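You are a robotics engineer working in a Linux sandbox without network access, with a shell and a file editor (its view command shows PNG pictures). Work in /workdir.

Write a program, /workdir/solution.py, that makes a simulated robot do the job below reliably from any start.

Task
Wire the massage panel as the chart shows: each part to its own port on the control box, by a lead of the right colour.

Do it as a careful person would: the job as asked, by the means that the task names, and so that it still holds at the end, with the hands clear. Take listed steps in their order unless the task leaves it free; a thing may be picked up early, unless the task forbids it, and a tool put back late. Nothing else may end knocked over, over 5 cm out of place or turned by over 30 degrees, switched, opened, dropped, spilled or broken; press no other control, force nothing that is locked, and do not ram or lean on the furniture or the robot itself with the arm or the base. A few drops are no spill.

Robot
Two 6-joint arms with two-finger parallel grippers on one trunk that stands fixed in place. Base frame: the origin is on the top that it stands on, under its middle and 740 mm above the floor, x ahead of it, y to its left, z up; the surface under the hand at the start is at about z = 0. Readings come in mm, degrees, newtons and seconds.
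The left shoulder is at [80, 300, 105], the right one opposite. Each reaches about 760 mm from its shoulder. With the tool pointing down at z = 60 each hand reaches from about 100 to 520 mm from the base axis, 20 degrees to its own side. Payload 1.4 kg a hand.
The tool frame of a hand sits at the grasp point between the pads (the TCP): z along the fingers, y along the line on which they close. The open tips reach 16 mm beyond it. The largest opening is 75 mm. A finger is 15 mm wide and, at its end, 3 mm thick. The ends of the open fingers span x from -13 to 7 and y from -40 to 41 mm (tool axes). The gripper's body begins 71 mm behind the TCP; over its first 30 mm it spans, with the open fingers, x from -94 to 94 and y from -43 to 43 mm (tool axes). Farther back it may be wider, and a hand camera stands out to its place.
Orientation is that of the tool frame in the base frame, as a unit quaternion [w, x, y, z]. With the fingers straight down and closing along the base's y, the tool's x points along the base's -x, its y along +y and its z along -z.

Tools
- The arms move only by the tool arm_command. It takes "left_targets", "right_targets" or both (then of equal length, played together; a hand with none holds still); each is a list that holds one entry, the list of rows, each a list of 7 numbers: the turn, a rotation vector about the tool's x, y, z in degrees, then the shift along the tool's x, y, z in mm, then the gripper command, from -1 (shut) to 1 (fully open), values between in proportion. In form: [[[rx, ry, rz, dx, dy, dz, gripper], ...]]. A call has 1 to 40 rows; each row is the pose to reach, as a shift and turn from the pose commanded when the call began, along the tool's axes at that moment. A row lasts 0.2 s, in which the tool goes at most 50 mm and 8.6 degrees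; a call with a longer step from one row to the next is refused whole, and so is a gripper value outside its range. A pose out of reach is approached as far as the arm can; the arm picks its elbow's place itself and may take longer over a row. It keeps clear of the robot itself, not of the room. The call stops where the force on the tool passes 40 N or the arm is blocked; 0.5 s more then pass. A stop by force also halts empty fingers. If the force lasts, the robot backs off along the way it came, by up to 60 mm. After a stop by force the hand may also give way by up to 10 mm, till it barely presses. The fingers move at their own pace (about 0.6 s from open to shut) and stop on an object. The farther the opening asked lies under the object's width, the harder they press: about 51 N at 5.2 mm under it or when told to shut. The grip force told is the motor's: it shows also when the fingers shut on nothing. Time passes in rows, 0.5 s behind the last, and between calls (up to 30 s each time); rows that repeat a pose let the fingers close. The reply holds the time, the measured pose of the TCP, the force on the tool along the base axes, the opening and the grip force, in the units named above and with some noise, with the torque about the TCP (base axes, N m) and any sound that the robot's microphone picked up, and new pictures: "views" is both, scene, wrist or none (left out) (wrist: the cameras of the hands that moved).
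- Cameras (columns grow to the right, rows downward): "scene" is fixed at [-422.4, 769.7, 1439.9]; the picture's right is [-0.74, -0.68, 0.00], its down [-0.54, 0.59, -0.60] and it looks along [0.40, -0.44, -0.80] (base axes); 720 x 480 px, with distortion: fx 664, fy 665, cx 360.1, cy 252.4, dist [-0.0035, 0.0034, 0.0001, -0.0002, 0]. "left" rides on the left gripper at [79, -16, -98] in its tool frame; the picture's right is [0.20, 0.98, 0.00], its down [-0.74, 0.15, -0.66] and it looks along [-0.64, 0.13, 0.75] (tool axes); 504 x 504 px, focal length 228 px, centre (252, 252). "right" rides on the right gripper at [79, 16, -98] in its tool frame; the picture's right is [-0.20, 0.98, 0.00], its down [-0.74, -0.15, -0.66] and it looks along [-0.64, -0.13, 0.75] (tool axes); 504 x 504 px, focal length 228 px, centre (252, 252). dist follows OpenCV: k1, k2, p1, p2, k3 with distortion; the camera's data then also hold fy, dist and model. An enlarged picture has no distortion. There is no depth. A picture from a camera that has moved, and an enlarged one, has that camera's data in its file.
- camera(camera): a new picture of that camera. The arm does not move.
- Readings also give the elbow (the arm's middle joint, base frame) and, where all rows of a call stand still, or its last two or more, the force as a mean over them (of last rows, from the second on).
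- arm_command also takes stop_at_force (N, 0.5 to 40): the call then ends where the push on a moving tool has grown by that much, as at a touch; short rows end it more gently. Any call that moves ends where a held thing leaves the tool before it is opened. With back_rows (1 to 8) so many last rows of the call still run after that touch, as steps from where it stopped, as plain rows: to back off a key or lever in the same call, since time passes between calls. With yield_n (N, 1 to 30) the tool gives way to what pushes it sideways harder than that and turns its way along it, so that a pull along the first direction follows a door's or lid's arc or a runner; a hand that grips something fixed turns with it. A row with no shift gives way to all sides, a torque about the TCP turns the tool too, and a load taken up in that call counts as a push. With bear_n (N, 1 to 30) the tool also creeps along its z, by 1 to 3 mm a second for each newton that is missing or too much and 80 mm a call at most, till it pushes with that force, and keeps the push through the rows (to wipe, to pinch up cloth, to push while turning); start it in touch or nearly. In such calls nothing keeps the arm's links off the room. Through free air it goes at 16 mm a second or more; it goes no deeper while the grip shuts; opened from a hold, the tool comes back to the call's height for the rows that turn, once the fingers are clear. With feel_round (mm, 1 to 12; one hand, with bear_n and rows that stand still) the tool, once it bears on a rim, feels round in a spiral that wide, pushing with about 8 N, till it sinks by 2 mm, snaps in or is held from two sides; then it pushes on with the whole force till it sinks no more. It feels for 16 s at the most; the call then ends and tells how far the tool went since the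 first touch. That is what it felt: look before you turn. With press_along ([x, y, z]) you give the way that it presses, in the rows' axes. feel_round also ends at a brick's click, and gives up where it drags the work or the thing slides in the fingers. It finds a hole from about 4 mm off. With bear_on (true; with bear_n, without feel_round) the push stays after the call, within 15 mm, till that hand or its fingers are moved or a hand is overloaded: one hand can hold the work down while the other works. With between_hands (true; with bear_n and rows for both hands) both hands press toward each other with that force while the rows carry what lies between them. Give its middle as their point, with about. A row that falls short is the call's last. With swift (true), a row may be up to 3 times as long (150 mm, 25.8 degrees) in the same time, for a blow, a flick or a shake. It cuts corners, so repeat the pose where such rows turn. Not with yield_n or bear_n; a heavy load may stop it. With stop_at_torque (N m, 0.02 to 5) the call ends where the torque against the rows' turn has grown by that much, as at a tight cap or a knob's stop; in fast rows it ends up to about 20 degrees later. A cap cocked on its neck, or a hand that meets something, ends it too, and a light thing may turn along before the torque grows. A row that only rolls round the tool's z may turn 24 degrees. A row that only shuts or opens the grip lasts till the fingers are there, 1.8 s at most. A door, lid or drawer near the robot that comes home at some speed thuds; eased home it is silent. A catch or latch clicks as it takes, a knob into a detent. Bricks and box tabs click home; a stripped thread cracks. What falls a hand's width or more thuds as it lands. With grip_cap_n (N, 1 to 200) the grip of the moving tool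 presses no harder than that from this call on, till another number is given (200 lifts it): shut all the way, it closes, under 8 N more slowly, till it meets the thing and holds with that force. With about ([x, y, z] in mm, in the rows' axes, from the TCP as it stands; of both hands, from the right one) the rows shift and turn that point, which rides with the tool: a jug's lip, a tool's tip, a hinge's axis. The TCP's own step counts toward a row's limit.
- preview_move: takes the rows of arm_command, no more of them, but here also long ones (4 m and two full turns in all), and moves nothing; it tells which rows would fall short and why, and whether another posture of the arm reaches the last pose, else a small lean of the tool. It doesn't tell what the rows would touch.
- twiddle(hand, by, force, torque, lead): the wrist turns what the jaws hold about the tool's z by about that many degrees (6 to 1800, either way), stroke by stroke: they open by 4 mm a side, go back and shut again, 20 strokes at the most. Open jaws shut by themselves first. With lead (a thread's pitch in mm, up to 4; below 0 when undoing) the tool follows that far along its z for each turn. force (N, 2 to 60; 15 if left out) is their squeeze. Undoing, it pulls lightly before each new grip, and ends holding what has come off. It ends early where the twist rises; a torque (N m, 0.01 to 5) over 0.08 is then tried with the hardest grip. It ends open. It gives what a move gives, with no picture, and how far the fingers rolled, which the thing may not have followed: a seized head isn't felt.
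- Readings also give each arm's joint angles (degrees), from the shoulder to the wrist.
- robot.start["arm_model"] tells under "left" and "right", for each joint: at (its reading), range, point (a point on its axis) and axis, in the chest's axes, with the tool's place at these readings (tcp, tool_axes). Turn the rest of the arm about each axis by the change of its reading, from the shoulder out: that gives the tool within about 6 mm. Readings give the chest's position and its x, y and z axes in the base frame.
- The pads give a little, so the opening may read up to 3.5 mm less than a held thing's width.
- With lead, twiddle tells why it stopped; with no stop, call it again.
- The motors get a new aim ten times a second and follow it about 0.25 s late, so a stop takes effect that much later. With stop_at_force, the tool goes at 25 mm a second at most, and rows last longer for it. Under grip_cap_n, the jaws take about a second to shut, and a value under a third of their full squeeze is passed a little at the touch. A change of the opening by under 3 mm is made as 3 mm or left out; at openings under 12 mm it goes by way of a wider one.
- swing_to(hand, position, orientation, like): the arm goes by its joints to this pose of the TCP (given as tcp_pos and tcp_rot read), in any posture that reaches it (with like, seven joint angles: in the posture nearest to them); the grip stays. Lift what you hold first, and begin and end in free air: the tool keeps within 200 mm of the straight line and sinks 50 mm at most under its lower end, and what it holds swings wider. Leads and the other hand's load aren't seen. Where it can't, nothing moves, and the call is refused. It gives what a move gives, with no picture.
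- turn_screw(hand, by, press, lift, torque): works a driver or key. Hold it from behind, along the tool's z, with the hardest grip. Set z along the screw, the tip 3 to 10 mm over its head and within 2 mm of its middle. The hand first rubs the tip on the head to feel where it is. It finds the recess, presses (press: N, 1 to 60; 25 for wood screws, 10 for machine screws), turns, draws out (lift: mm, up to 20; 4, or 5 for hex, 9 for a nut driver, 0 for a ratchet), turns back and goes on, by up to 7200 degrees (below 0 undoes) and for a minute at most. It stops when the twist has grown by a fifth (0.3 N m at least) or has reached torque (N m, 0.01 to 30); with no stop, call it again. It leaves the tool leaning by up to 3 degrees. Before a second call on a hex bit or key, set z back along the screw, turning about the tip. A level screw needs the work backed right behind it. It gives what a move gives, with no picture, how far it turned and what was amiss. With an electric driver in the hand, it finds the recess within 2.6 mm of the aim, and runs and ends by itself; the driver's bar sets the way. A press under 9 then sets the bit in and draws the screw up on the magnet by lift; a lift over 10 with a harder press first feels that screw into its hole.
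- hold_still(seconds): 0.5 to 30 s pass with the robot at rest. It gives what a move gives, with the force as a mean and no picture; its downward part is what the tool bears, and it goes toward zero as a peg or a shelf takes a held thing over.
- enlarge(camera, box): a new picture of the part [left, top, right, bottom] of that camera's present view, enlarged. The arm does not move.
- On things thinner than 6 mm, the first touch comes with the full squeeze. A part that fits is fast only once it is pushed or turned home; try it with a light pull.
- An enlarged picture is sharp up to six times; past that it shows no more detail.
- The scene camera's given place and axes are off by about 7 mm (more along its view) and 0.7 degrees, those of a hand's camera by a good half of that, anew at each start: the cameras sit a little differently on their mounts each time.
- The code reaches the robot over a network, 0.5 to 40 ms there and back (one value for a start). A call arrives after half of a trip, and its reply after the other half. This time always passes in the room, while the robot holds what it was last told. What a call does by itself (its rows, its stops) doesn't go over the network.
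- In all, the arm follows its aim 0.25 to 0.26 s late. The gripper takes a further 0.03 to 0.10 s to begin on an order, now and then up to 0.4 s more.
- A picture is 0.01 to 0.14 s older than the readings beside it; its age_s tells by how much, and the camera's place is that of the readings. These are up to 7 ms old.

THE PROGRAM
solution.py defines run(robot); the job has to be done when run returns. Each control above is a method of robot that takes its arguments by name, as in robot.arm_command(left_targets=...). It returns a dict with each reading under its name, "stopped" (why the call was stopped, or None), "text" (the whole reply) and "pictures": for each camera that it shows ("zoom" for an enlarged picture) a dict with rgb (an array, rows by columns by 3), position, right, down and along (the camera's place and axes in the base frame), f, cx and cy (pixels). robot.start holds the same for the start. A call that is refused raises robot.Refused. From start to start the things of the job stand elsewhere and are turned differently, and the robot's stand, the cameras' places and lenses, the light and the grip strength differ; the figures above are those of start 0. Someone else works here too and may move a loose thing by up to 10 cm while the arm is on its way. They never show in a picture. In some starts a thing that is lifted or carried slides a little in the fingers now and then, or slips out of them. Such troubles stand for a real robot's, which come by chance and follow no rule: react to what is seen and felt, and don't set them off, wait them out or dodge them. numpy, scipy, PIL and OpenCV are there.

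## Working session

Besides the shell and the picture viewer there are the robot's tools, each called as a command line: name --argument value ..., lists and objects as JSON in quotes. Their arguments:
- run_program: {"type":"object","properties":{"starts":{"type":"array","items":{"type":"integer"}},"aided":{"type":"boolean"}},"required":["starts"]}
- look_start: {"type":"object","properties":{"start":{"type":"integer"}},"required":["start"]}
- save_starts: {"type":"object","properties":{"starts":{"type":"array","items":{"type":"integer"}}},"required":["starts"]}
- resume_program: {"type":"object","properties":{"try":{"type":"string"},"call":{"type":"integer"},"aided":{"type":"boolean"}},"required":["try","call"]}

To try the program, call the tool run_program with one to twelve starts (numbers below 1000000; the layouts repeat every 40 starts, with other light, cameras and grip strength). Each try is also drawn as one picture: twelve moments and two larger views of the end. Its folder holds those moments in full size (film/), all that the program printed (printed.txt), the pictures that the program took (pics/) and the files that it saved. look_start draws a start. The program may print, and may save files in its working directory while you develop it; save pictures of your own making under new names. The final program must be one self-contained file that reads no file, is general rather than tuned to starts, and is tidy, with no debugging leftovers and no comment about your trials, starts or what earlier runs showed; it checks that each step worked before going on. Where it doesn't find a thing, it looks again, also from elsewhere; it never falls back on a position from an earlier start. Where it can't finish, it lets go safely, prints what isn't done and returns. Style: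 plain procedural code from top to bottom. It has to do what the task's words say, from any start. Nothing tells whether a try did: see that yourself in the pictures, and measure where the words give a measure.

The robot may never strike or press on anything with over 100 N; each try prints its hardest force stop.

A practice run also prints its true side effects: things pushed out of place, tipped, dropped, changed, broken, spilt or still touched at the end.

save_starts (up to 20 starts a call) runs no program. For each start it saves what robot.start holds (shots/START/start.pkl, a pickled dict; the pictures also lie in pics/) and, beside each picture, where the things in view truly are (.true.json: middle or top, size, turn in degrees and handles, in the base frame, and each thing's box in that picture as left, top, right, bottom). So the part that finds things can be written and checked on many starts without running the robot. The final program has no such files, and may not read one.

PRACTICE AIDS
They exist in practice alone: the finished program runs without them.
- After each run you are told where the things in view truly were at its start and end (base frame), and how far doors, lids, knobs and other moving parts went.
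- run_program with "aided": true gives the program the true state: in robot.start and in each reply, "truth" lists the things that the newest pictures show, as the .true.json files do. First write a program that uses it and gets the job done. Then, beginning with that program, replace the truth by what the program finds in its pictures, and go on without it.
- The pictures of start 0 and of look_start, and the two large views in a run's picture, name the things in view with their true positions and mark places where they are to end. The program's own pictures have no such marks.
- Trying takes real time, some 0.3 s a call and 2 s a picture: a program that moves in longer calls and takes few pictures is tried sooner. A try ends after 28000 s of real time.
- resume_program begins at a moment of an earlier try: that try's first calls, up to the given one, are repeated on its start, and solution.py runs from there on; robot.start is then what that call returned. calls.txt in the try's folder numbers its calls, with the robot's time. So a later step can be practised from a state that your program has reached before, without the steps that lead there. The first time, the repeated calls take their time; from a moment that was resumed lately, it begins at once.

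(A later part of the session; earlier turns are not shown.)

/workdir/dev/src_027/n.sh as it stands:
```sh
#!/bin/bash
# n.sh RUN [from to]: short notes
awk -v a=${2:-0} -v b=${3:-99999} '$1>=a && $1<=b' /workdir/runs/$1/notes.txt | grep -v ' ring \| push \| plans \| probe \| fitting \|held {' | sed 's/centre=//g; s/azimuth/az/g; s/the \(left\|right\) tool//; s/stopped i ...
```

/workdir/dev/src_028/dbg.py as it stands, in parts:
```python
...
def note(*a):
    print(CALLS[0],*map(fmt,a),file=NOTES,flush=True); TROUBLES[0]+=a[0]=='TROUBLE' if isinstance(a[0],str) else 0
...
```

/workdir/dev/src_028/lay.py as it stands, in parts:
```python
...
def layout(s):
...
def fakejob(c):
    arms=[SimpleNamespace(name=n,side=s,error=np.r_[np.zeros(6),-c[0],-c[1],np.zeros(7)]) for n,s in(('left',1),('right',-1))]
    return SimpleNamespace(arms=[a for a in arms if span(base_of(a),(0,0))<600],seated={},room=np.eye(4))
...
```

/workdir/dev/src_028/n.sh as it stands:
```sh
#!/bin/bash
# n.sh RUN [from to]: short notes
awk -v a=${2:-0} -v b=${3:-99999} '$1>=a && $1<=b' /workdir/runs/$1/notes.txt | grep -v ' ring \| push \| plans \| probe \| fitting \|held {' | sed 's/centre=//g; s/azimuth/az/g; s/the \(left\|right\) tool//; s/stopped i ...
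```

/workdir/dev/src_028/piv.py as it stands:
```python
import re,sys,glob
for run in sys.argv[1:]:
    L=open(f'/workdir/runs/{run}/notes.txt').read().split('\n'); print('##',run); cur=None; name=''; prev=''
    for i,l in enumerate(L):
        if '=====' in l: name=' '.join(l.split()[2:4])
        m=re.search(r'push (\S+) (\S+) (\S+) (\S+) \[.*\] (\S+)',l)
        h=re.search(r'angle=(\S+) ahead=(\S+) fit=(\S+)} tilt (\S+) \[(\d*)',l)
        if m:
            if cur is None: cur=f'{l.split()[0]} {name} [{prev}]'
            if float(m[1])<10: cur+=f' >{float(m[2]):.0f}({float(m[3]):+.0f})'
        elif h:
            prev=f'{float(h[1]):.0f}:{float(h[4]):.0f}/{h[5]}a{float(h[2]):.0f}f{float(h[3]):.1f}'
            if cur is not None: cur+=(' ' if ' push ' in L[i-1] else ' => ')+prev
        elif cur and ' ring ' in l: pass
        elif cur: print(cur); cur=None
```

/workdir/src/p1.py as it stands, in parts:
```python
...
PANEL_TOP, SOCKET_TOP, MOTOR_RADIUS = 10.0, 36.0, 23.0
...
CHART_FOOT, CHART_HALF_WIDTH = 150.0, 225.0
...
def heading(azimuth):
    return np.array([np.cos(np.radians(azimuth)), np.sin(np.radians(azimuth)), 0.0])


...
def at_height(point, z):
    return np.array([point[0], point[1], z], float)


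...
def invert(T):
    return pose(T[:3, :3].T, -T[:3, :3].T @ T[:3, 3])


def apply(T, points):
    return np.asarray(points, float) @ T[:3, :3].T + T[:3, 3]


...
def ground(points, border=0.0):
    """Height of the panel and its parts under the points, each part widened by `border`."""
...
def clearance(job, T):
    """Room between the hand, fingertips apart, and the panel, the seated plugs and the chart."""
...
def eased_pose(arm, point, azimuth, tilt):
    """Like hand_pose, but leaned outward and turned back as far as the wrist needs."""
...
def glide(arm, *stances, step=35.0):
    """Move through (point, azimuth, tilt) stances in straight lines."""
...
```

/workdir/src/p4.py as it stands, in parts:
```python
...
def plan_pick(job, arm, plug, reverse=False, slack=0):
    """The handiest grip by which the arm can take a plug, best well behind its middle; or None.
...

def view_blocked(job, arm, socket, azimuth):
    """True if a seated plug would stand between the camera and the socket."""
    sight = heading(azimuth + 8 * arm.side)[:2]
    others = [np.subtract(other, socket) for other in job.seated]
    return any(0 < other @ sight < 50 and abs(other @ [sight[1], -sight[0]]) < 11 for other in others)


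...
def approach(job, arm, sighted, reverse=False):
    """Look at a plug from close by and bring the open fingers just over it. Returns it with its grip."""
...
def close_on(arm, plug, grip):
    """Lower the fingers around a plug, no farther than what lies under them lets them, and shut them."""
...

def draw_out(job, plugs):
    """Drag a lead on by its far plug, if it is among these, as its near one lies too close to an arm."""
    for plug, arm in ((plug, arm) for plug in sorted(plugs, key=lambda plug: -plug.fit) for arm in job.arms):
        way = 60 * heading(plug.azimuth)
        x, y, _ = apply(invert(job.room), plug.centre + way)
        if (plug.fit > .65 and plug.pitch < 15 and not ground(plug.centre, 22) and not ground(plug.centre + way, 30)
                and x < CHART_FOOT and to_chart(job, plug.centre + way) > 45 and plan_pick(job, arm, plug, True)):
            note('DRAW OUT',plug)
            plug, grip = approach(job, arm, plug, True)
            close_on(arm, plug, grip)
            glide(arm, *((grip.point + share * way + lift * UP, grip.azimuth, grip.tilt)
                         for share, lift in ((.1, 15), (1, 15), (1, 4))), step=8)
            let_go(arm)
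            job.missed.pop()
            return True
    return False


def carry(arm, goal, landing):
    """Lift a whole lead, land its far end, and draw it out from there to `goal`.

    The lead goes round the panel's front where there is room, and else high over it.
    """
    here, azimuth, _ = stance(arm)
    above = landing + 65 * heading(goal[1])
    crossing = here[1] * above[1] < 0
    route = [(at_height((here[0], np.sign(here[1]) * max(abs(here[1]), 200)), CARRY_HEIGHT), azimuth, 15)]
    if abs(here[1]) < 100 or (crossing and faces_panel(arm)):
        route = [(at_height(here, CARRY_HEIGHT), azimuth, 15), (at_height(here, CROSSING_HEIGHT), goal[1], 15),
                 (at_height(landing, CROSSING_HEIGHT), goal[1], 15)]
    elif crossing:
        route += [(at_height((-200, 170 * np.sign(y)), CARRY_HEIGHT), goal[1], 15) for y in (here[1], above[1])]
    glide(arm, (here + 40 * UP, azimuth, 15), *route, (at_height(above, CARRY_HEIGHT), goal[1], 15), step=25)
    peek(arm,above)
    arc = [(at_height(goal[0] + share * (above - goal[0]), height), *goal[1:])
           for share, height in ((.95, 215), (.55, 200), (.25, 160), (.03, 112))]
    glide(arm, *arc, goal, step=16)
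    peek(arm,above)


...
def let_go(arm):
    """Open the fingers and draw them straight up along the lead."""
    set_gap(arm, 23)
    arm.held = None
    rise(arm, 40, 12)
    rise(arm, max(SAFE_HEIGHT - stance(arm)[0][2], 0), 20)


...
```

```bash
cd /workdir/src; python3 - <<'E'
def between(s,a,b,new):
    i=s.index(a); j=s.index(b,i); return s[:i]+new+s[j:]
s=open('p4.py').read()
s=between(s,"def draw_out(","def carry(",'''def draw_out(job, plugs):
    """Drag a lead on by its far plug, if it is among these, as its near one lies too close to an arm."""
    for plug, arm in ((plug, arm) for plug in sorted(plugs, key=lambda plug: -plug.fit) for arm in job.arms):
        way = plan_drag(job, arm, plug)
        if way is not None:
            note('DRAW OUT',plug,way)
            plug, grip = approach(job, arm, plug, reverse=True)
            close_on(arm, plug, grip)
            glide(arm, *((at_height(grip.point + share * way, height), grip.azimuth, grip.tilt)
                         for share, height in ((.1, grip.point[2] + 15), (1, 22), (1, 10))), step=8)
            let_go(arm)
            job.missed.pop()
            return True
    return False


''')
s=s.replace('''def view_blocked(''','''def plan_drag(job, arm, plug):
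    """The way over the free table by which the arm can drag a plug so that its lead follows; or None."""
    grip = plug.fit > .65 and plug.pitch < 15 and plan_pick(job, arm, plug, reverse=True)
    for swing in (0, 20, -20, 40, -40, 60, -60, 80, -80) if grip else ():
        way = (60 + swing ** 2 / 80) * heading(plug.azimuth + swing)
        path = plug.centre + np.outer([.3, .65, 1], way)
        x, y, _ = apply(invert(job.room), path[-1])
        if (x < CHART_FOOT and abs(y) < 380 and not ground(path[-1], 25) and ground(path, 22).max() <= PANEL_TOP
                and min(clearance(job, eased_pose(arm, point, grip.azimuth, grip.tilt)) for point in path) > 10):
            return way
    return None


def view_blocked(''')
open('p4.py','w').write(s)
E
cat > /tmp/a.py <<'E'
exec(open('/workdir/src/lay.py').read().split("if __name__")[0])
job=fakejob((381,33)); p=SimpleNamespace(centre=np.array([55,214,6.]),azimuth=346,pitch=0,fit=1); print([plan_drag(job,a,p) for a in job.arms])
for s in range(30):
    c,leads=layout(s); job=fakejob(c)
    for col,ends in leads:
        if not any(plan_pick(job,a,e) for a in job.arms for e in ends):
            e=max(ends,key=lambda e:e.centre[0]); e.fit=1; print(s,col,e.centre,[plan_drag(job,a,e) for a in job.arms])
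E
python3 /tmp/a.py; python3 piv.py 030_start12 | grep '=>' | cut -c1-160; python3 hop.py 030_start8 030_start12; grep -h ' rim ' /workdir/runs/030*/notes.txt | cut -d' ' -f5- | paste - - | head -30
```

```text
[array([ 56.94, 127.9 ,   0.  ]), None]
0 grey [  64. -341.    6.] [None, array([59.95, -2.52,  0.  ])]
5 grey [  73. -309.    6.] [None, array([59.88,  3.74,  0.  ])]
8 grey [  77. -311.    6.] [None, array([59.52,  7.55,  0.  ])]
10 grey [  59. -358.    6.] [None, array([ 58.77, -12.09,   0.  ])]
12 red [ 44. 334.   6.] [array([57.85, 15.93,  0.  ]), None]
20 grey [  74. -333.    6.] [None, array([59.86, -4.16,  0.  ])]
21 grey [ 53. 324.   6.] [array([59.98, -1.68,  0.  ]), None]
22 grey [  51. -345.    6.] [None, array([59.23, -9.59,  0.  ])]
28 grey [  69. -300.    6.] [None, array([59.29,  9.19,  0.  ])]
29 grey [ 47. 350.   6.] [array([59.01, 10.88,  0.  ]), None]
74 BATT 0 [80:63/a7f2.9] >0(+1) 21:5/a5f2.4 => 20:6/a5f2.9
130 BATT 1 [78:61/a7f2.8] >0(+0) 23:6/a5f2.3 >0(+1) 16:1/a4f2.4 => 15:1/a4f2.8
185 HAND 0 [79:62/a6f2.4] >0(+2) 19:3/a2f2.2 => 19:4/a2f2.3
240 HAND 1 [72:55/a7f2.7] >0(+1) 23:6/a5f2.3 >1(+1) 19:2/a5f2.3 => 20:4/a5f2.6
290 M1 0 [78:61/59a6f2.3] >0(+4) 13:3/1a2f2.0 => 14:1/4a2f2.5
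341 M1 1 [81:63/57a6f2.4] >0(+0) 28:11/10a4f1.9 >2(-0) 15:2/2a2f1.9 => 16:1/4a3f2.4
390 M2 0 [75:58/59a8f2.3] >0(+1) 20:4/8a4f2.0 => 21:8/11a4f2.4
442 M2 1 [87:65/55a9f2.6] >0(-0) 25:8/10a5f2.0 >1(+1) 18:1/3a4f2.0 => 16:1/4a4f2.6
494 M3 0 [78:61/59a8f2.1] >0(+3) 12:4/1a4f2.0 => 13:2/2a4f2.4
546 M3 1 [67:50/53a6f2.4] >0(-1) 28:11/7a6f1.9 >1(+1) 16:1/2a5f1.9 => 14:1/2a5f2.4
719 M4 0 [78:61/59a8f2.2] >0(+0) 20:3/6a5f2.1 => 20:5/9a5f2.5
768 M4 1 [80:63/59a6f2.5] >0(-1) 24:7/10a3f1.9 >-1(+2) 19:2/2a2f1.7 => 16:3/6a2f2.2
26 pushes 26 clicked; hop-0 true z 57.10526315789474
sunk -9 0.6 0 miss along nan+-nan across nan+-nan +sunk*cot nan+-nan true z nan cot nan
sunk 0.6 1.2 0 miss along nan+-nan across nan+-nan +sunk*cot nan+-nan true z nan cot nan
sunk 1.2 1.8 4 miss along -0.4+-0.3 across 0.2+-0.3 +sunk*cot 1.5+-0.5 true z 55.0 cot 1.11
sunk 1.8 2.4 8 miss along -0.6+-1.2 across 0.1+-0.2 +sunk*cot 1.9+-1.2 true z 54.0 cot 1.18
sunk 2.4 3 9 miss along -0.9+-0.5 across -0.0+-0.2 +sunk*cot 2.4+-0.5 true z 53.2 cot 1.19
sunk 3 9 5 miss along -1.8+-0.5 across 0.1+-0.5 +sunk*cot 2.2+-0.8 true z 52.5 cot 1.26
hops [ 0 26]
rim (-0.8 -0.5 0.0) 0.96	rim (-1.8 2.5 0.0) 0.94
rim (-0.8 0.8 0.0) 0.95	rim (-0.8 -2.0 0.0) 0.95
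rim (-2.8 0.8 0.0) 0.89	rim (-4.5 2.8 0.0) 0.76
rim (-0.2 -1.2 0.0) 0.95	rim (-0.5 0.8 0.0) 0.92
rim (-1.0 0.8 0.0) 0.96	rim (-4.2 -0.5 0.0) 0.89
rim (-0.5 1.5 0.0) 0.95	rim (0.2 3.5 0.0) 0.85
rim (0.0 0.2 0.0) 0.97	rim (-4.2 0.2 0.0) 0.94
rim (-1.0 -0.5 0.0) 0.96	rim (-0.2 -3.8 0.0) 0.94
rim (-1.8 0.8 0.0) 0.97	rim (-6.5 0.8 0.0) 0.91
rim (-0.5 0.0 0.0) 0.96	rim (-2.5 2.8 0.0) 0.93
rim (-2.0 0.2 0.0) 0.97	rim (-5.0 2.0 0.0) 0.91
rim (-1.2 0.2 0.0) 0.95	rim (-2.8 -2.8 0.0) 0.92
rim (-0.5 0.2 0.0) 0.96	rim (-0.5 3.2 0.0) 0.93
rim (0.2 0.0 0.0) 0.94	rim (0.5 -2.2 0.0) 0.94
rim (0.0 0.2 0.0) 0.95	rim (-2.0 1.5 0.0) 0.90
rim (-0.2 -0.5 0.0) 0.96	rim (-0.8 2.2 0.0) 0.96
rim (-0.5 1.0 0.0) 0.97	rim (-4.8 -0.2 0.0) 0.95
rim (-0.2 0.5 0.0) 0.94	rim (-0.2 3.5 0.0) 0.86
rim (-0.5 0.2 0.0) 0.94	rim (-3.8 1.5 0.0) 0.86
rim (-0.2 1.2 0.0) 0.91	rim (0.5 -1.8 0.0) 0.90
rim (-1.2 0.2 0.0) 0.97	rim (-5.0 -0.8 0.0) 0.94
rim (-0.5 0.2 0.0) 0.97	rim (-2.8 3.5 0.0) 0.96
rim (-0.5 0.0 0.0) 0.85	rim (-3.8 2.5 0.0) 0.72
rim (-1.2 -0.8 0.0) 0.96	rim (-2.0 -3.8 0.0) 0.96
rim (-0.2 0.5 0.0) 0.94	rim (-4.5 0.2 0.0) 0.86
rim (0.5 0.5 0.0) 0.94	rim (-1.5 -2.8 0.0) 0.93/workdir/src/hop.py:22: RuntimeWarning: Mean of empty slice.
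  B=A[(A[:,1]>lo)&(A[:,1]<=hi)]; print('sunk',lo,hi,len(B),'miss along %.1f+-%.1f'%(B[:,2].mean(),B[:,2].std()),'across %.1f+-%.1f'%(B[:,3].mean(),B[:,3].std()),'+sunk*cot %.1f+-%.1f'%((B[:,2]+B[:,1]*B[:,4]).mean(),(B[:,2]+B[:,1]*B[:,4]).std()),'true z %.1f'%np.nanmean(B[:,5]),'cot %.2f'%B[:,4].mean())
numpy/_core/_methods.py:144: RuntimeWarning: invalid value encountered in scalar divide
  ret = ret.dtype.type(ret / rcount)
numpy/_core/_methods.py:222: RuntimeWarning: Degrees of freedom <= 0 for slice
  ret = _var(a, axis=axis, dtype=dtype, out=out, ddof=ddof,
numpy/_core/_methods.py:180: RuntimeWarning: invalid value encountered in divide
  arrmean = um.true_divide(arrmean, div, out=arrmean,
numpy/_core/_methods.py:214: RuntimeWarning: invalid value encountered in scalar divide
  ret = ret.dtype.type(ret / rcount)
/workdir/src/hop.py:22: RuntimeWarning: Mean of empty slice
  B=A[(A[:,1]>lo)&(A[:,1]<=hi)]; print('sunk',lo,hi,len(B),'miss along %.1f+-%.1f'%(B[:,2].mean(),B[:,2].std()),'across %.1f+-%.1f'%(B[:,3].mean(),B[:,3].std()),'+sunk*cot %.1f+-%.1f'%((B[:,2]+B[:,1]*B[:,4]).mean(),(B[:,2]+B[:,1]*B[:,4]).std()),'true z %.1f'%np.nanmean(B[:,5]),'cot %.2f'%B[:,4].mean())
```

```bash
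cd /workdir/src; LIMIT=6 ./mk 0; rm -rf ../dev/src_031; cp -r /workdir/src ../dev/src_031
```

```text
(no output)
```

run_program --starts '[12,7,9,10,23,85,120,21,29,22,59,11]' --aided true

```text
start 12: the program ran to its end; ended at 1293 s after 885 calls; force stops 0; side effects: none; picture: runs/031_start12/film.png
truly, at the start (base frame, mm): grey lead middle [356.0, 253.0, 3.0]; grey plug middle [212.0, 253.0, 6.0], turned -90.0 degrees; grey plug middle [500.0, 253.0, 6.0], turned -90.0 degrees; grey lead middle [356.0, -187.0, 3.0]; grey plug middle [212.0, -187.0, 6.0], turned -90.0 degrees; grey plug middle [500.0, -187.0, 6.0], turned -90.0 degrees; grey lead middle [392.0, 362.0, 3.0]; grey plug middle [252.0, 394.0, 6.0], turned -102.0 degrees; grey plug middle [533.0, 333.0, 6.0], turned -101.0 degrees; grey lead middle [365.0, -285.0, 3.0]; grey plug middle [222.0, -304.0, 6.0], turned -82.0 degrees; grey plug middle [507.0, -266.0, 6.0], turned -82.0 degrees; red lead middle [287.0, 329.0, 3.0]; red plug middle [149.0, 291.0, 6.0], turned -75.0 degrees; red plug middle [426.0, 369.0, 6.0], turned -75.0 degrees; blue lead middle [289.0, -249.0, 3.0]
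truly, at the end (base frame, mm): grey lead middle [406.0, 141.0, 63.0]; grey plug middle [392.0, 81.0, 47.0], turned -9.0 degrees; grey plug middle [461.0, 178.0, 47.0], turned -17.0 degrees; grey lead middle [369.0, 104.0, 74.0]; grey plug middle [392.0, 17.0, 47.0], turned -1.0 degrees; grey plug middle [301.0, 178.0, 47.0], turned 29.0 degrees; grey lead middle [413.0, -38.0, 63.0]; grey plug middle [392.0, 49.0, 47.0], turned -161.0 degrees; grey plug middle [461.0, -112.0, 48.0], turned -69.0 degrees; grey lead middle [369.0, -84.0, 72.0]; grey plug middle [392.0, -15.0, 47.0], turned -150.0 degrees; grey plug middle [301.0, -112.0, 47.0], turned 136.0 degrees; red lead middle [429.0, 13.0, 57.0]; red plug middle [355.0, -3.0, 48.0], turned -169.0 degrees; red plug middle [476.0, 33.0, 48.0], turned 157.0 degrees; blue lead middle [341.0, 79.0, 65.0]
BATT: the plug sits badly in the fingers.
All seven parts are wired.

start 7: the program ran to its end; ended at 1286 s after 927 calls; force stops 0; side effects: none; picture: runs/031_start7/film.png
truly, at the start (base frame, mm): grey lead middle [391.0, 288.0, 3.0]; grey plug middle [248.0, 288.0, 6.0], turned -90.0 degrees; grey plug middle [535.0, 288.0, 6.0], turned -90.0 degrees; grey lead middle [391.0, -152.0, 3.0]; grey plug middle [248.0, -152.0, 6.0], turned -90.0 degrees; grey plug middle [535.0, -152.0, 6.0], turned -90.0 degrees; grey lead middle [321.0, 401.0, 3.0]; grey plug middle [465.0, 406.0, 6.0], turned -88.0 degrees; grey lead middle [417.0, -242.0, 3.0]; grey plug middle [276.0, -272.0, 6.0], turned -78.0 degrees; grey plug middle [558.0, -213.0, 6.0], turned -78.0 degrees; red lead middle [391.0, 326.0, 3.0]; red plug middle [248.0, 326.0, 6.0], turned -90.0 degrees; red plug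 middle [535.0, 326.0, 6.0], turned -90.0 degrees; blue lead middle [391.0, -190.0, 3.0]; blue plug middle [245.0, -190.0, 6.0], turned -90.0 degrees
truly, at the end (base frame, mm): grey lead middle [444.0, 171.0, 60.0]; grey plug middle [428.0, 116.0, 47.0], turned -11.0 degrees; grey plug middle [496.0, 213.0, 47.0], turned -17.0 degrees; grey lead middle [397.0, 141.0, 81.0]; grey plug middle [427.0, 52.0, 47.0], turned -20.0 degrees; grey plug middle [336.0, 214.0, 47.0], turned 30.0 degrees; grey lead middle [465.0, 7.0, 62.0]; grey plug middle [427.0, 84.0, 47.0], turned -160.0 degrees; grey plug middle [496.0, -77.0, 48.0], turned -107.0 degrees; grey lead middle [419.0, -36.0, 81.0]; grey plug middle [427.0, 20.0, 47.0], turned -80.0 degrees; grey plug middle [337.0, -76.0, 48.0], turned 136.0 degrees; red lead middle [458.0, 39.0, 57.0]; red plug middle [391.0, 32.0, 47.0], turned -170.0 degrees; red plug middle [511.0, 68.0, 48.0], turned -123.0 degrees; blue lead middle [351.0, 98.0, 62.0]
M2: the plug sits badly in the fingers.
HEAT: the plug did not go in.
All seven parts are wired.

start 9: the program ran to its end; ended at 1187 s after 847 calls; force stops 0; side effects: none; picture: runs/031_start9/film.png
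truly, at the start (base frame, mm): grey lead middle [391.0, 288.0, 3.0]; grey plug middle [248.0, 288.0, 6.0], turned -90.0 degrees; grey plug middle [535.0, 288.0, 6.0], turned -90.0 degrees; grey lead middle [391.0, -152.0, 3.0]; grey plug middle [248.0, -152.0, 6.0], turned -90.0 degrees; grey plug middle [535.0, -152.0, 6.0], turned -90.0 degrees; grey lead middle [388.0, 384.0, 3.0]; grey plug middle [531.0, 379.0, 6.0], turned -92.0 degrees; grey lead middle [341.0, -247.0, 3.0]; grey plug middle [202.0, -212.0, 6.0], turned -104.0 degrees; grey plug middle [481.0, -282.0, 6.0], turned -104.0 degrees; red lead middle [391.0, 326.0, 3.0]; red plug middle [248.0, 326.0, 6.0], turned -90.0 degrees; red plug middle [535.0, 326.0, 6.0], turned -90.0 degrees; blue lead middle [406.0, -205.0, 3.0]; blue plug middle [260.0, -196.0, 6.0], turned -93.0 degrees
truly, at the end (base frame, mm): grey lead middle [443.0, 171.0, 64.0]; grey plug middle [427.0, 116.0, 47.0], turned -9.0 degrees; grey plug middle [496.0, 213.0, 47.0], turned -15.0 degrees; grey lead middle [404.0, 140.0, 80.0]; grey plug middle [428.0, 52.0, 47.0], turned -1.0 degrees; grey plug middle [336.0, 213.0, 48.0], turned 29.0 degrees; grey lead middle [464.0, 7.0, 64.0]; grey plug middle [427.0, 84.0, 47.0], turned -160.0 degrees; grey plug middle [496.0, -76.0, 47.0], turned -106.0 degrees; grey lead middle [410.0, -32.0, 75.0]; grey plug middle [427.0, 20.0, 47.0], turned -81.0 degrees; grey plug middle [337.0, -77.0, 47.0], turned -134.0 degrees; red lead middle [471.0, 45.0, 55.0]; red plug middle [391.0, 32.0, 47.0], turned -169.0 degrees; red plug middle [511.0, 68.0, 47.0], turned -123.0 degrees; blue lead middle [343.0, 85.0, 70.0]
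HEAT: the plug did not go in.
All seven parts are wired.

start 10: the program ran to its end; ended at 1302 s after 893 calls; force stops 0; side effects: none; picture: runs/031_start10/film.png
truly, at the start (base frame, mm): grey lead middle [356.0, 253.0, 3.0]; grey plug middle [212.0, 253.0, 6.0], turned -90.0 degrees; grey plug middle [500.0, 253.0, 6.0], turned -90.0 degrees; grey lead middle [356.0, -187.0, 3.0]; grey plug middle [212.0, -187.0, 6.0], turned -90.0 degrees; grey plug middle [500.0, -187.0, 6.0], turned -90.0 degrees; grey lead middle [313.0, 372.0, 3.0]; grey plug middle [457.0, 377.0, 6.0], turned -88.0 degrees; grey lead middle [299.0, -296.0, 3.0]; grey plug middle [158.0, -267.0, 6.0], turned -102.0 degrees; grey plug middle [440.0, -326.0, 6.0], turned -102.0 degrees; red lead middle [345.0, 290.0, 3.0]; red plug middle [202.0, 282.0, 6.0], turned -87.0 degrees; red plug middle [489.0, 297.0, 6.0], turned -87.0 degrees; blue lead middle [343.0, -224.0, 3.0]; blue plug middle [197.0, -220.0, 6.0], turned -92.0 degrees
truly, at the end (base frame, mm): grey lead middle [405.0, 141.0, 64.0]; grey plug middle [392.0, 81.0, 47.0], turned -10.0 degrees; grey plug middle [461.0, 178.0, 47.0], turned -17.0 degrees; grey lead middle [367.0, 105.0, 75.0]; grey plug middle [392.0, 17.0, 48.0], turned -1.0 degrees; grey plug middle [301.0, 178.0, 47.0], turned 29.0 degrees; grey lead middle [413.0, -38.0, 61.0]; grey plug middle [392.0, 49.0, 47.0], turned -161.0 degrees; grey plug middle [461.0, -112.0, 48.0], turned -68.0 degrees; grey lead middle [375.0, -83.0, 78.0]; grey plug middle [392.0, -15.0, 47.0], turned -140.0 degrees; grey plug middle [301.0, -112.0, 47.0], turned 136.0 degrees; red lead middle [435.0, 9.0, 56.0]; red plug middle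 [356.0, -3.0, 47.0], turned -169.0 degrees; red plug middle [476.0, 33.0, 49.0], turned 157.0 degrees; blue lead middle [341.0, 80.0, 66.0]
M1: the plug is not to be seen in the fingers.
All seven parts are wired.

start 23: the program ran to its end; ended at 1288 s after 948 calls; force stops 0; side effects: none; picture: runs/031_start23/film.png
truly, at the start (base frame, mm): grey lead middle [356.0, 606.0, 3.0]; grey plug middle [212.0, 606.0, 6.0], turned -90.0 degrees; grey plug middle [500.0, 606.0, 6.0], turned -90.0 degrees; grey lead middle [356.0, 166.0, 3.0]; grey plug middle [212.0, 166.0, 6.0], turned -90.0 degrees; grey plug middle [500.0, 166.0, 6.0], turned -90.0 degrees; grey lead middle [297.0, 705.0, 3.0]; grey plug middle [154.0, 722.0, 6.0], turned -97.0 degrees; grey plug middle [439.0, 688.0, 6.0], turned -97.0 degrees; grey lead middle [266.0, 58.0, 3.0]; grey plug middle [123.0, 62.0, 6.0], turned -92.0 degrees; grey plug middle [410.0, 54.0, 6.0], turned -92.0 degrees; red lead middle [344.0, 652.0, 3.0]; red plug middle [200.0, 650.0, 6.0], turned -89.0 degrees; red plug middle [488.0, 653.0, 6.0], turned -89.0 degrees; blue lead middle [347.0, 111.0, 3.0]
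truly, at the end (base frame, mm): grey lead middle [337.0, 435.0, 81.0]; grey plug middle [392.0, 370.0, 51.0], turned -160.0 degrees; grey plug middle [301.0, 531.0, 47.0], turned 29.0 degrees; grey lead middle [435.0, 502.0, 74.0]; grey plug middle [392.0, 434.0, 48.0], turned -178.0 degrees; grey plug middle [461.0, 531.0, 47.0], turned 57.0 degrees; grey lead middle [364.0, 281.0, 62.0]; grey plug middle [301.0, 242.0, 47.0], turned 46.0 degrees; grey plug middle [392.0, 338.0, 47.0], turned 20.0 degrees; grey lead middle [422.0, 327.0, 65.0]; grey plug middle [392.0, 402.0, 48.0], turned -160.0 degrees; grey plug middle [461.0, 242.0, 48.0], turned -177.0 degrees; red lead middle [426.0, 339.0, 83.0]; red plug middle [356.0, 350.0, 48.0], turned -169.0 degrees; red plug middle [476.0, 386.0, 47.0], turned 8.0 degrees; blue lead middle [333.0, 375.0, 70.0]
M4: the plug did not go in.
All seven parts are wired.

start 85: the program ran to its end; ended at 1339 s after 868 calls; force stops 0; side effects: none; picture: runs/031_start85/film.png
truly, at the start (base frame, mm): grey lead middle [356.0, 253.0, 3.0]; grey plug middle [212.0, 253.0, 6.0], turned -90.0 degrees; grey plug middle [500.0, 253.0, 6.0], turned -90.0 degrees; grey lead middle [356.0, -187.0, 3.0]; grey plug middle [500.0, -187.0, 6.0], turned -90.0 degrees; grey lead middle [356.0, 336.0, 4.0]; grey plug middle [214.0, 352.0, 6.0], turned -98.0 degrees; grey plug middle [500.0, 329.0, 6.0], turned -88.0 degrees; grey lead middle [310.0, -285.0, 3.0]; grey plug middle [166.0, -294.0, 6.0], turned -86.0 degrees; grey plug middle [453.0, -276.0, 6.0], turned -85.0 degrees; red lead middle [323.0, 323.0, 3.0]; red plug middle [189.0, 271.0, 6.0], turned -73.0 degrees; red plug middle [457.0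, 370.0, 6.0], turned -79.0 degrees; blue lead middle [406.0, -254.0, 3.0]; blue plug middle [263.0, -227.0, 6.0], turned -102.0 degrees
truly, at the end (base frame, mm): grey lead middle [412.0, 137.0, 56.0]; grey plug middle [392.0, 81.0, 47.0], turned -21.0 degrees; grey plug middle [461.0, 178.0, 47.0], turned -16.0 degrees; grey lead middle [444.0, -18.0, 65.0]; grey plug middle [392.0, 49.0, 47.0], turned -90.0 degrees; grey plug middle [461.0, -112.0, 47.0], turned -158.0 degrees; grey lead middle [368.0, -71.0, 64.0]; grey plug middle [392.0, -15.0, 47.0], turned -159.0 degrees; grey plug middle [301.0, -112.0, 47.0], turned -134.0 degrees; grey lead middle [365.0, 107.0, 88.0]; grey plug middle [392.0, 17.0, 47.0], turned 0.0 degrees; grey plug middle [301.0, 178.0, 47.0], turned 30.0 degrees; red lead middle [434.0, 7.0, 56.0]; red plug middle [355.0, -3.0, 48.0], turned -169.0 degrees; red plug middle [476.0, 33.0, 48.0], turned 147.0 degrees; blue lead middle [324.0, 69.0, 70.0]
All seven parts are wired.

start 120: the program ran to its end; ended at 1299 s after 887 calls; force stops 0; side effects: none; picture: runs/031_start120/film.png
truly, at the start (base frame, mm): grey lead middle [356.0, 253.0, 3.0]; grey plug middle [500.0, 253.0, 6.0], turned -90.0 degrees; grey lead middle [356.0, -187.0, 3.0]; grey plug middle [212.0, -187.0, 6.0], turned -90.0 degrees; grey plug middle [500.0, -187.0, 6.0], turned -90.0 degrees; grey lead middle [319.0, 356.0, 3.0]; grey plug middle [177.0, 330.0, 6.0], turned -80.0 degrees; grey plug middle [460.0, 381.0, 6.0], turned -80.0 degrees; grey lead middle [302.0, -302.0, 3.0]; grey plug middle [159.0, -296.0, 6.0], turned -92.0 degrees; grey plug middle [446.0, -308.0, 6.0], turned -92.0 degrees; red lead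 middle [356.0, 291.0, 3.0]; red plug middle [212.0, 291.0, 6.0], turned -90.0 degrees; red plug middle [500.0, 291.0, 6.0], turned -90.0 degrees; blue lead middle [382.0, -230.0, 3.0]; blue plug middle [236.0, -226.0, 6.0], turned -92.0 degrees
truly, at the end (base frame, mm): grey lead middle [406.0, -38.0, 68.0]; grey plug middle [392.0, 49.0, 47.0], turned -161.0 degrees; grey plug middle [461.0, -112.0, 47.0], turned -69.0 degrees; grey lead middle [429.0, 129.0, 59.0]; grey plug middle [392.0, 81.0, 47.0], turned -2.0 degrees; grey plug middle [461.0, 178.0, 48.0], turned -14.0 degrees; grey lead middle [370.0, 106.0, 90.0]; grey plug middle [392.0, 17.0, 47.0], turned -40.0 degrees; grey plug middle [301.0, 178.0, 48.0], turned 30.0 degrees; grey lead middle [380.0, -82.0, 88.0]; grey plug middle [392.0, -15.0, 47.0], turned -150.0 degrees; grey plug middle [301.0, -112.0, 47.0], turned 136.0 degrees; red lead middle [427.0, 13.0, 56.0]; red plug middle [356.0, -3.0, 47.0], turned -169.0 degrees; red plug middle [476.0, 33.0, 48.0], turned 167.0 degrees; blue lead middle [339.0, 82.0, 64.0]
All seven parts are wired.

start 21: the program ran to its end; ended at 1245 s after 844 calls; force stops 0; side effects: none; picture: runs/031_start21/film.png
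truly, at the start (base frame, mm): grey lead middle [356.0, 253.0, 3.0]; grey plug middle [500.0, 253.0, 6.0], turned -90.0 degrees; grey lead middle [356.0, -187.0, 3.0]; grey plug middle [212.0, -187.0, 6.0], turned -90.0 degrees; grey plug middle [500.0, -187.0, 6.0], turned -90.0 degrees; grey lead middle [291.0, 361.0, 3.0]; grey plug middle [148.0, 365.0, 6.0], turned -92.0 degrees; grey plug middle [435.0, 357.0, 6.0], turned -92.0 degrees; grey lead middle [339.0, -311.0, 3.0]; grey plug middle [198.0, -335.0, 6.0], turned -80.0 degrees; grey plug middle [481.0, -288.0, 6.0], turned -80.0 degrees; red lead middle [340.0, 284.0, 3.0]; red plug middle [196.0, 283.0, 6.0], turned -90.0 degrees; red plug middle [484.0, 284.0, 6.0], turned -90.0 degrees; blue lead middle [372.0, -234.0, 3.0]; blue plug middle [227.0, -227.0, 6.0], turned -93.0 degrees
truly, at the end (base frame, mm): grey lead middle [368.0, 105.0, 88.0]; grey plug middle [392.0, 17.0, 47.0], turned -40.0 degrees; grey plug middle [301.0, 178.0, 47.0], turned 30.0 degrees; grey lead middle [431.0, 128.0, 57.0]; grey plug middle [392.0, 81.0, 47.0], turned -2.0 degrees; grey plug middle [461.0, 178.0, 48.0], turned -14.0 degrees; grey lead middle [367.0, -72.0, 64.0]; grey plug middle [392.0, -15.0, 47.0], turned -160.0 degrees; grey plug middle [301.0, -112.0, 47.0], turned -134.0 degrees; grey lead middle [445.0, -19.0, 66.0]; grey plug middle [392.0, 49.0, 47.0], turned -90.0 degrees; grey plug middle [461.0, -112.0, 47.0], turned -158.0 degrees; red lead middle [437.0, 9.0, 60.0]; red plug middle [356.0, -3.0, 47.0], turned -169.0 degrees; red plug middle [476.0, 33.0, 48.0], turned 167.0 degrees; blue lead middle [341.0, 79.0, 65.0]
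All seven parts are wired.

start 29: the program ran to its end; ended at 1404 s after 955 calls; force stops 0; side effects: none; picture: runs/031_start29/film.png
truly, at the start (base frame, mm): grey lead middle [356.0, 253.0, 3.0]; grey plug middle [500.0, 253.0, 6.0], turned -90.0 degrees; grey lead middle [356.0, -187.0, 3.0]; grey plug middle [212.0, -187.0, 6.0], turned -90.0 degrees; grey plug middle [500.0, -187.0, 6.0], turned -90.0 degrees; grey lead middle [287.0, 357.0, 3.0]; grey plug middle [146.0, 331.0, 6.0], turned -80.0 degrees; grey plug middle [429.0, 382.0, 6.0], turned -80.0 degrees; grey lead middle [308.0, -269.0, 3.0]; grey plug middle [168.0, -242.0, 6.0], turned -107.0 degrees; grey plug middle [451.0, -287.0, 6.0], turned -99.0 degrees; red lead middle [342.0, 291.0, 3.0]; red plug middle [199.0, 292.0, 6.0], turned -91.0 degrees; red plug middle [486.0, 289.0, 6.0], turned -91.0 degrees; blue lead middle [366.0, -224.0, 3.0]; blue plug middle [221.0, -207.0, 6.0], turned -99.0 degrees
truly, at the end (base frame, mm): grey lead middle [400.0, 147.0, 81.0]; grey plug middle [392.0, 81.0, 47.0], turned -19.0 degrees; grey plug middle [461.0, 178.0, 47.0], turned -16.0 degrees; grey lead middle [435.0, -31.0, 61.0]; grey plug middle [392.0, 49.0, 47.0], turned -91.0 degrees; grey plug middle [461.0, -112.0, 47.0], turned -67.0 degrees; grey lead middle [367.0, -70.0, 64.0]; grey plug middle [392.0, -15.0, 47.0], turned -160.0 degrees; grey plug middle [301.0, -112.0, 47.0], turned -133.0 degrees; grey lead middle [358.0, 106.0, 68.0]; grey plug middle [392.0, 17.0, 47.0], turned 1.0 degrees; grey plug middle [301.0, 178.0, 47.0], turned 29.0 degrees; red lead middle [430.0, 13.0, 56.0]; red plug middle [356.0, -3.0, 48.0], turned -169.0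 degrees; red plug middle [476.0, 33.0, 48.0], turned 147.0 degrees; blue lead middle [317.0, 41.0, 70.0]
HAND: the plug did not go in.
All seven parts are wired.

start 22: the program ran to its end; ended at 1239 s after 849 calls; force stops 0; side effects: none; picture: runs/031_start22/film.png
truly, at the start (base frame, mm): grey lead middle [356.0, 253.0, 3.0]; grey plug middle [500.0, 253.0, 6.0], turned -90.0 degrees; grey lead middle [356.0, -187.0, 3.0]; grey plug middle [212.0, -187.0, 6.0], turned -90.0 degrees; grey plug middle [500.0, -187.0, 6.0], turned -90.0 degrees; grey lead middle [397.0, 326.0, 3.0]; grey plug middle [255.0, 346.0, 6.0], turned -98.0 degrees; grey plug middle [539.0, 305.0, 6.0], turned -98.0 degrees; grey lead middle [290.0, -289.0, 3.0]; grey plug middle [148.0, -266.0, 6.0], turned -99.0 degrees; grey plug middle [432.0, -312.0, 6.0], turned -99.0 degrees; red lead middle [356.0, 291.0, 3.0]; red plug middle [212.0, 291.0, 6.0], turned -90.0 degrees; red plug middle [500.0, 291.0, 6.0], turned -90.0 degrees; blue lead middle [369.0, -270.0, 3.0]; blue plug middle [229.0, -231.0, 6.0], turned -106.0 degrees
truly, at the end (base frame, mm): grey lead middle [414.0, 139.0, 64.0]; grey plug middle [392.0, 81.0, 47.0], turned -20.0 degrees; grey plug middle [461.0, 178.0, 47.0], turned -16.0 degrees; grey lead middle [428.0, -27.0, 64.0]; grey plug middle [392.0, 49.0, 47.0], turned -90.0 degrees; grey plug middle [461.0, -112.0, 47.0], turned -68.0 degrees; grey lead middle [371.0, 106.0, 82.0]; grey plug middle [392.0, 17.0, 47.0], turned -40.0 degrees; grey plug middle [301.0, 178.0, 47.0], turned 29.0 degrees; grey lead middle [379.0, -80.0, 84.0]; grey plug middle [392.0, -15.0, 47.0], turned -140.0 degrees; grey plug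 middle [301.0, -112.0, 47.0], turned 137.0 degrees; red lead middle [433.0, 10.0, 55.0]; red plug middle [355.0, -3.0, 48.0], turned -169.0 degrees; red plug middle [476.0, 33.0, 48.0], turned 147.0 degrees; blue lead middle [343.0, 79.0, 67.0]
All seven parts are wired.

start 59: the program ran to its end; ended at 1111 s after 799 calls; force stops 0; side effects: none; picture: runs/031_start59/film.png
truly, at the start (base frame, mm): grey lead middle [356.0, 606.0, 3.0]; grey plug middle [212.0, 606.0, 6.0], turned -90.0 degrees; grey plug middle [500.0, 606.0, 6.0], turned -90.0 degrees; grey lead middle [364.0, 164.0, 3.0]; grey plug middle [221.0, 159.0, 6.0], turned -88.0 degrees; grey plug middle [508.0, 168.0, 6.0], turned -88.0 degrees; grey lead middle [379.0, 676.0, 3.0]; grey plug middle [236.0, 688.0, 6.0], turned -95.0 degrees; grey plug middle [522.0, 663.0, 6.0], turned -95.0 degrees; grey lead middle [434.0, 70.0, 3.0]; grey plug middle [293.0, 41.0, 6.0], turned -79.0 degrees; grey plug middle [575.0, 98.0, 6.0], turned -79.0 degrees; red lead middle [356.0, 645.0, 3.0]; red plug middle [212.0, 644.0, 6.0], turned -90.0 degrees; red plug middle [500.0, 644.0, 6.0], turned -90.0 degrees; blue lead middle [343.0, 97.0, 3.0]
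truly, at the end (base frame, mm): grey lead middle [438.0, 332.0, 69.0]; grey plug middle [392.0, 402.0, 47.0], turned -159.0 degrees; grey plug middle [461.0, 242.0, 48.0], turned -168.0 degrees; grey lead middle [439.0, 500.0, 69.0]; grey plug middle [392.0, 434.0, 47.0], turned -169.0 degrees; grey plug middle [462.0, 530.0, 48.0], turned 46.0 degrees; grey lead middle [340.0, 438.0, 90.0]; grey plug middle [393.0, 371.0, 50.0], turned -161.0 degrees; grey plug middle [301.0, 531.0, 47.0], turned 30.0 degrees; grey lead middle [369.0, 277.0, 65.0]; grey plug middle [392.0, 338.0, 47.0], turned -160.0 degrees; grey plug middle [301.0, 241.0, 47.0], turned 136.0 degrees; red lead middle [423.0, 351.0, 65.0]; red plug middle [356.0, 350.0, 47.0], turned -170.0 degrees; red plug middle [476.0, 386.0, 48.0], turned 8.0 degrees; blue lead middle [330.0, 373.0, 67.0]
All seven parts are wired.

start 11: the program ran to its end; ended at 1188 s after 851 calls; force stops 0; side effects: none; picture: runs/031_start11/film.png
truly, at the start (base frame, mm): grey lead middle [356.0, 253.0, 3.0]; grey plug middle [212.0, 253.0, 6.0], turned -90.0 degrees; grey plug middle [500.0, 253.0, 6.0], turned -90.0 degrees; grey lead middle [356.0, -187.0, 3.0]; grey plug middle [500.0, -187.0, 6.0], turned -90.0 degrees; grey lead middle [386.0, 364.0, 3.0]; grey plug middle [244.0, 341.0, 6.0], turned -81.0 degrees; grey plug middle [528.0, 386.0, 6.0], turned -81.0 degrees; grey lead middle [341.0, -308.0, 3.0]; grey plug middle [205.0, -260.0, 6.0], turned -110.0 degrees; grey plug middle [476.0, -357.0, 6.0], turned -110.0 degrees; red lead middle [356.0, 291.0, 3.0]; red plug middle [212.0, 291.0, 6.0], turned -90.0 degrees; red plug middle [500.0, 291.0, 6.0], turned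 -90.0 degrees; blue lead middle [342.0, -221.0, 3.0]; blue plug middle [488.0, -226.0, 6.0], turned -92.0 degrees
truly, at the end (base frame, mm): grey lead middle [411.0, 139.0, 72.0]; grey plug middle [392.0, 81.0, 47.0], turned -20.0 degrees; grey plug middle [461.0, 178.0, 47.0], turned -17.0 degrees; grey lead middle [368.0, 106.0, 75.0]; grey plug middle [393.0, 17.0, 48.0], turned -1.0 degrees; grey plug middle [301.0, 178.0, 47.0], turned 29.0 degrees; grey lead middle [414.0, -37.0, 64.0]; grey plug middle [392.0, 49.0, 47.0], turned -162.0 degrees; grey plug middle [461.0, -112.0, 48.0], turned -69.0 degrees; grey lead middle [378.0, -82.0, 83.0]; grey plug middle [392.0, -15.0, 47.0], turned -139.0 degrees; grey plug middle [302.0, -112.0, 48.0], turned 137.0 degrees; red lead middle [428.0, 17.0, 57.0]; red plug middle [355.0, -3.0, 48.0], turned -169.0 degrees; red plug middle [476.0, 33.0, 48.0], turned 157.0 degrees; blue lead middle [342.0, 80.0, 66.0]
All seven parts are wired.
```

```bash
cd /workdir/src; cat z.py; cat tq.py; python3 z.py 031_start23 031_start59 031_start10; for r in 031_start23 031_start59; do a=$(grep -m1 "===== M3 0" /workdir/runs/$r/notes.txt | cut -d' ' -f1); b=$(grep -m1 "===== HEAT 0" /workdir/runs/$r/notes.txt | cut -d' ' -f1); echo "## $r"; ./n.sh $r $a $b | grep -v " rim \| look " | cut -c1-170; done
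```

```text
exec(open('/workdir/src/off.py').read())
for run in sys.argv[1:]:
    L=load(run); last={}; C=L[3].error[6:9]*[1,1,0]
    for p in L:
        for t in p.truth:
            if 46<t['centre'][2]<54 and t.get('tilt',90)<12:
                s=min(SOCKETS,key=lambda s:span(s,t['centre']+C)); k=tuple(s[:2].astype(int)); z=t['centre'][2]
                if span(s,t['centre']+C)<14 and p.tag!='insert':
                    if z>=49 and last.get(k)!=z or last.get(k,0)>=49 and z<49: print(run,p.call,p.tag,k,t['name'],last.get(k),'->',z,t['tilt'])
                    last[k]=z
exec(open('/workdir/src/off.py').read())
run=sys.argv[1]; calls=list(map(int,sys.argv[2].split(',')))
for p in load(run):
    if p.call in calls: print(p.call,[(t['name'][:2],tuple(int(v) for v in t['centre']),t.get('tilt')) for t in p.truth])
031_start23 513 look_for (np.int64(11), np.int64(-16)) grey plug None -> 50.0 3
031_start23 663 see_held_plug (np.int64(11), np.int64(-16)) grey plug 50.0 -> 51.0 2
031_start59 521 look_for (np.int64(11), np.int64(-16)) grey plug None -> 50.0 2
031_start10 839 look_for (np.int64(95), np.int64(0)) red plug 48.0 -> 49.0 1
## 031_start23
451 panel (-0.4 1.4) 0.25 0.67
451 ===== M3 0 t 626.7
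458 pick {(-169.4 222.2 6.0) az=177.9 pitch=0.87 roll=0 fit=0.78} {cost=0.00 point=(-162.4 222.0 6.1) az=177.9 tilt=-15 gap=28.0 back=7}
465   gap 11.2 58.3
468 wall [(-57.0 145.0 36.0) 180]
497   hop 0 aim (2.6 -7.0 -4.0) tip (2.7 -7.6 0.5) miss (-4.5 9.7) [-0.30 2.0 17.2]
500   hop 1 aim (-1.9 2.6 -4.0) tip (-1.5 -0.9 0.7) miss (1.0 2.1) [0.00 0.90 13.7]
503   hop 2 aim (-1.2 4.3 -4.0) tip (-1.0 1.6 -0.5) miss (0.5 -0.6) [-1.6 0.40 12.7]
504   feel (-2.5 -1.2 -4.3) [-2.7 3.9 25.4] False
505 [heard: snap]
505   feel (-3.4 -0.6 -13.3) [-5.4 2.3 28.7] True
506   eased (-0.1 -0.0 -6.0) [-2.5 0.10 7.7]
509 ===== M3 1 t 715.2
513 free {(-23.5 -224.8 6.5) az=254.2 pitch=2.3 roll=0 fit=0.85} left {wall=[(-68.5 125.1 36.0) 120] az=119.5 tilt=17 cost=11.9}
515 pick {(-24.3 -227.1 6.8) az=255.3 pitch=3.7 roll=0 fit=0.87} {cost=0.00 point=(-22.6 -220.3 7.2) az=255.3 tilt=-15 gap=28.0 back=7}
522   gap 11.2 58.0
553   hop 0 aim (3.7 -6.5 -4.6) tip (3.5 -7.0 -0.1) miss (-4.2 8.0) [-0.70 0.90 10.1]
556   hop 1 aim (-0.5 1.5 -4.6) tip (-0.5 1.2 -2.8) miss (0.5 -1.4) [0.00 -0.50 5.6]
557 [heard: snap]
557   feel (-0.3 -2.1 -9.2) [-1.20 1.5 27.1] True
558   eased (0.3 -0.5 -5.9) [-0.60 -1.7 4.1]
564 panel (-0.1 0.9) 0.10 0.64
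564 ===== HEAT 0 t 789.0
## 031_start59
453 panel (-0.1 1.3) 0.19 0.64
453 ===== M3 0 t 634.4
461 pick {(-143.9 303.8 6.9) az=173.3 pitch=1.11 roll=0 fit=0.81} {cost=0.00 point=(-137.0 302.9 7.0) az=173.3 tilt=-15 gap=28.0 back=7}
468   gap 11.0 52.5
471 wall [(-57.0 145.0 36.0) 180]
500   hop 0 aim (2.6 -7.0 -2.9) tip (4.1 -8.6 1.6) miss (-5.3 10.9) [-2.3 1.7 15.4]
503   hop 1 aim (-2.8 3.9 -2.9) tip (-0.2 1.3 1.5) miss (-1.7 2.2) [-0.10 1.6 13.8]
506   hop 2 aim (-4.1 5.7 -2.9) tip (-0.7 3.5 0.5) miss (5.1 2.0) [-0.10 0.70 10.5]
509   hop 3 aim (-0.1 7.3 -2.9) tip (2.1 3.7 1.4) miss (-10.9 -0.7) [-0.90 0.10 14.1]
512   hop 4 aim (-8.8 6.7 -2.9) tip (-2.1 4.2 -0.9) miss (1.3 -2.7) [1.20 -1.20 5.4]
513 [heard: snap]
513   feel (-1.4 -1.4 -8.4) [-1.30 0.50 24.6] True
514   eased (0.4 -0.9 -3.6) [-0.60 -1.7 7.2]
517 ===== M3 1 t 727.0
521 free {(-8.1 -204.9 7.0) az=223.2 pitch=5.3 roll=0 fit=0.86} left {wall=[(-68.5 125.1 36.0) 120] az=119.5 tilt=17 cost=11.9}
523 pick {(-9.0 -203.8 5.6) az=223.6 pitch=-0.24 roll=0 fit=0.88} {cost=38.0 point=(-4.0 -199.0 5.6) az=223.6 tilt=5 gap=19.0 back=7}
530   gap 11.2 53.2
559   hop 0 aim (3.7 -6.5 -4.2) tip (5.1 -6.7 0.3) miss (-4.8 7.3) [-0.20 2.2 14.4]
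562   hop 1 aim (-1.1 0.8 -4.2) tip (-0.2 1.1 -2.1) miss (0.9 -1.7) [-0.20 2.1 7.7]
563 [heard: snap]
563   feel (-0.4 -2.0 -9.6) [-0.60 2.1 24.8] True
564   eased (0.3 -0.6 -6.5) [-0.50 -0.90 2.9]
570 panel (-0.2 0.6) 0.09 0.61
570 ===== HEAT 0 t 797.6
```

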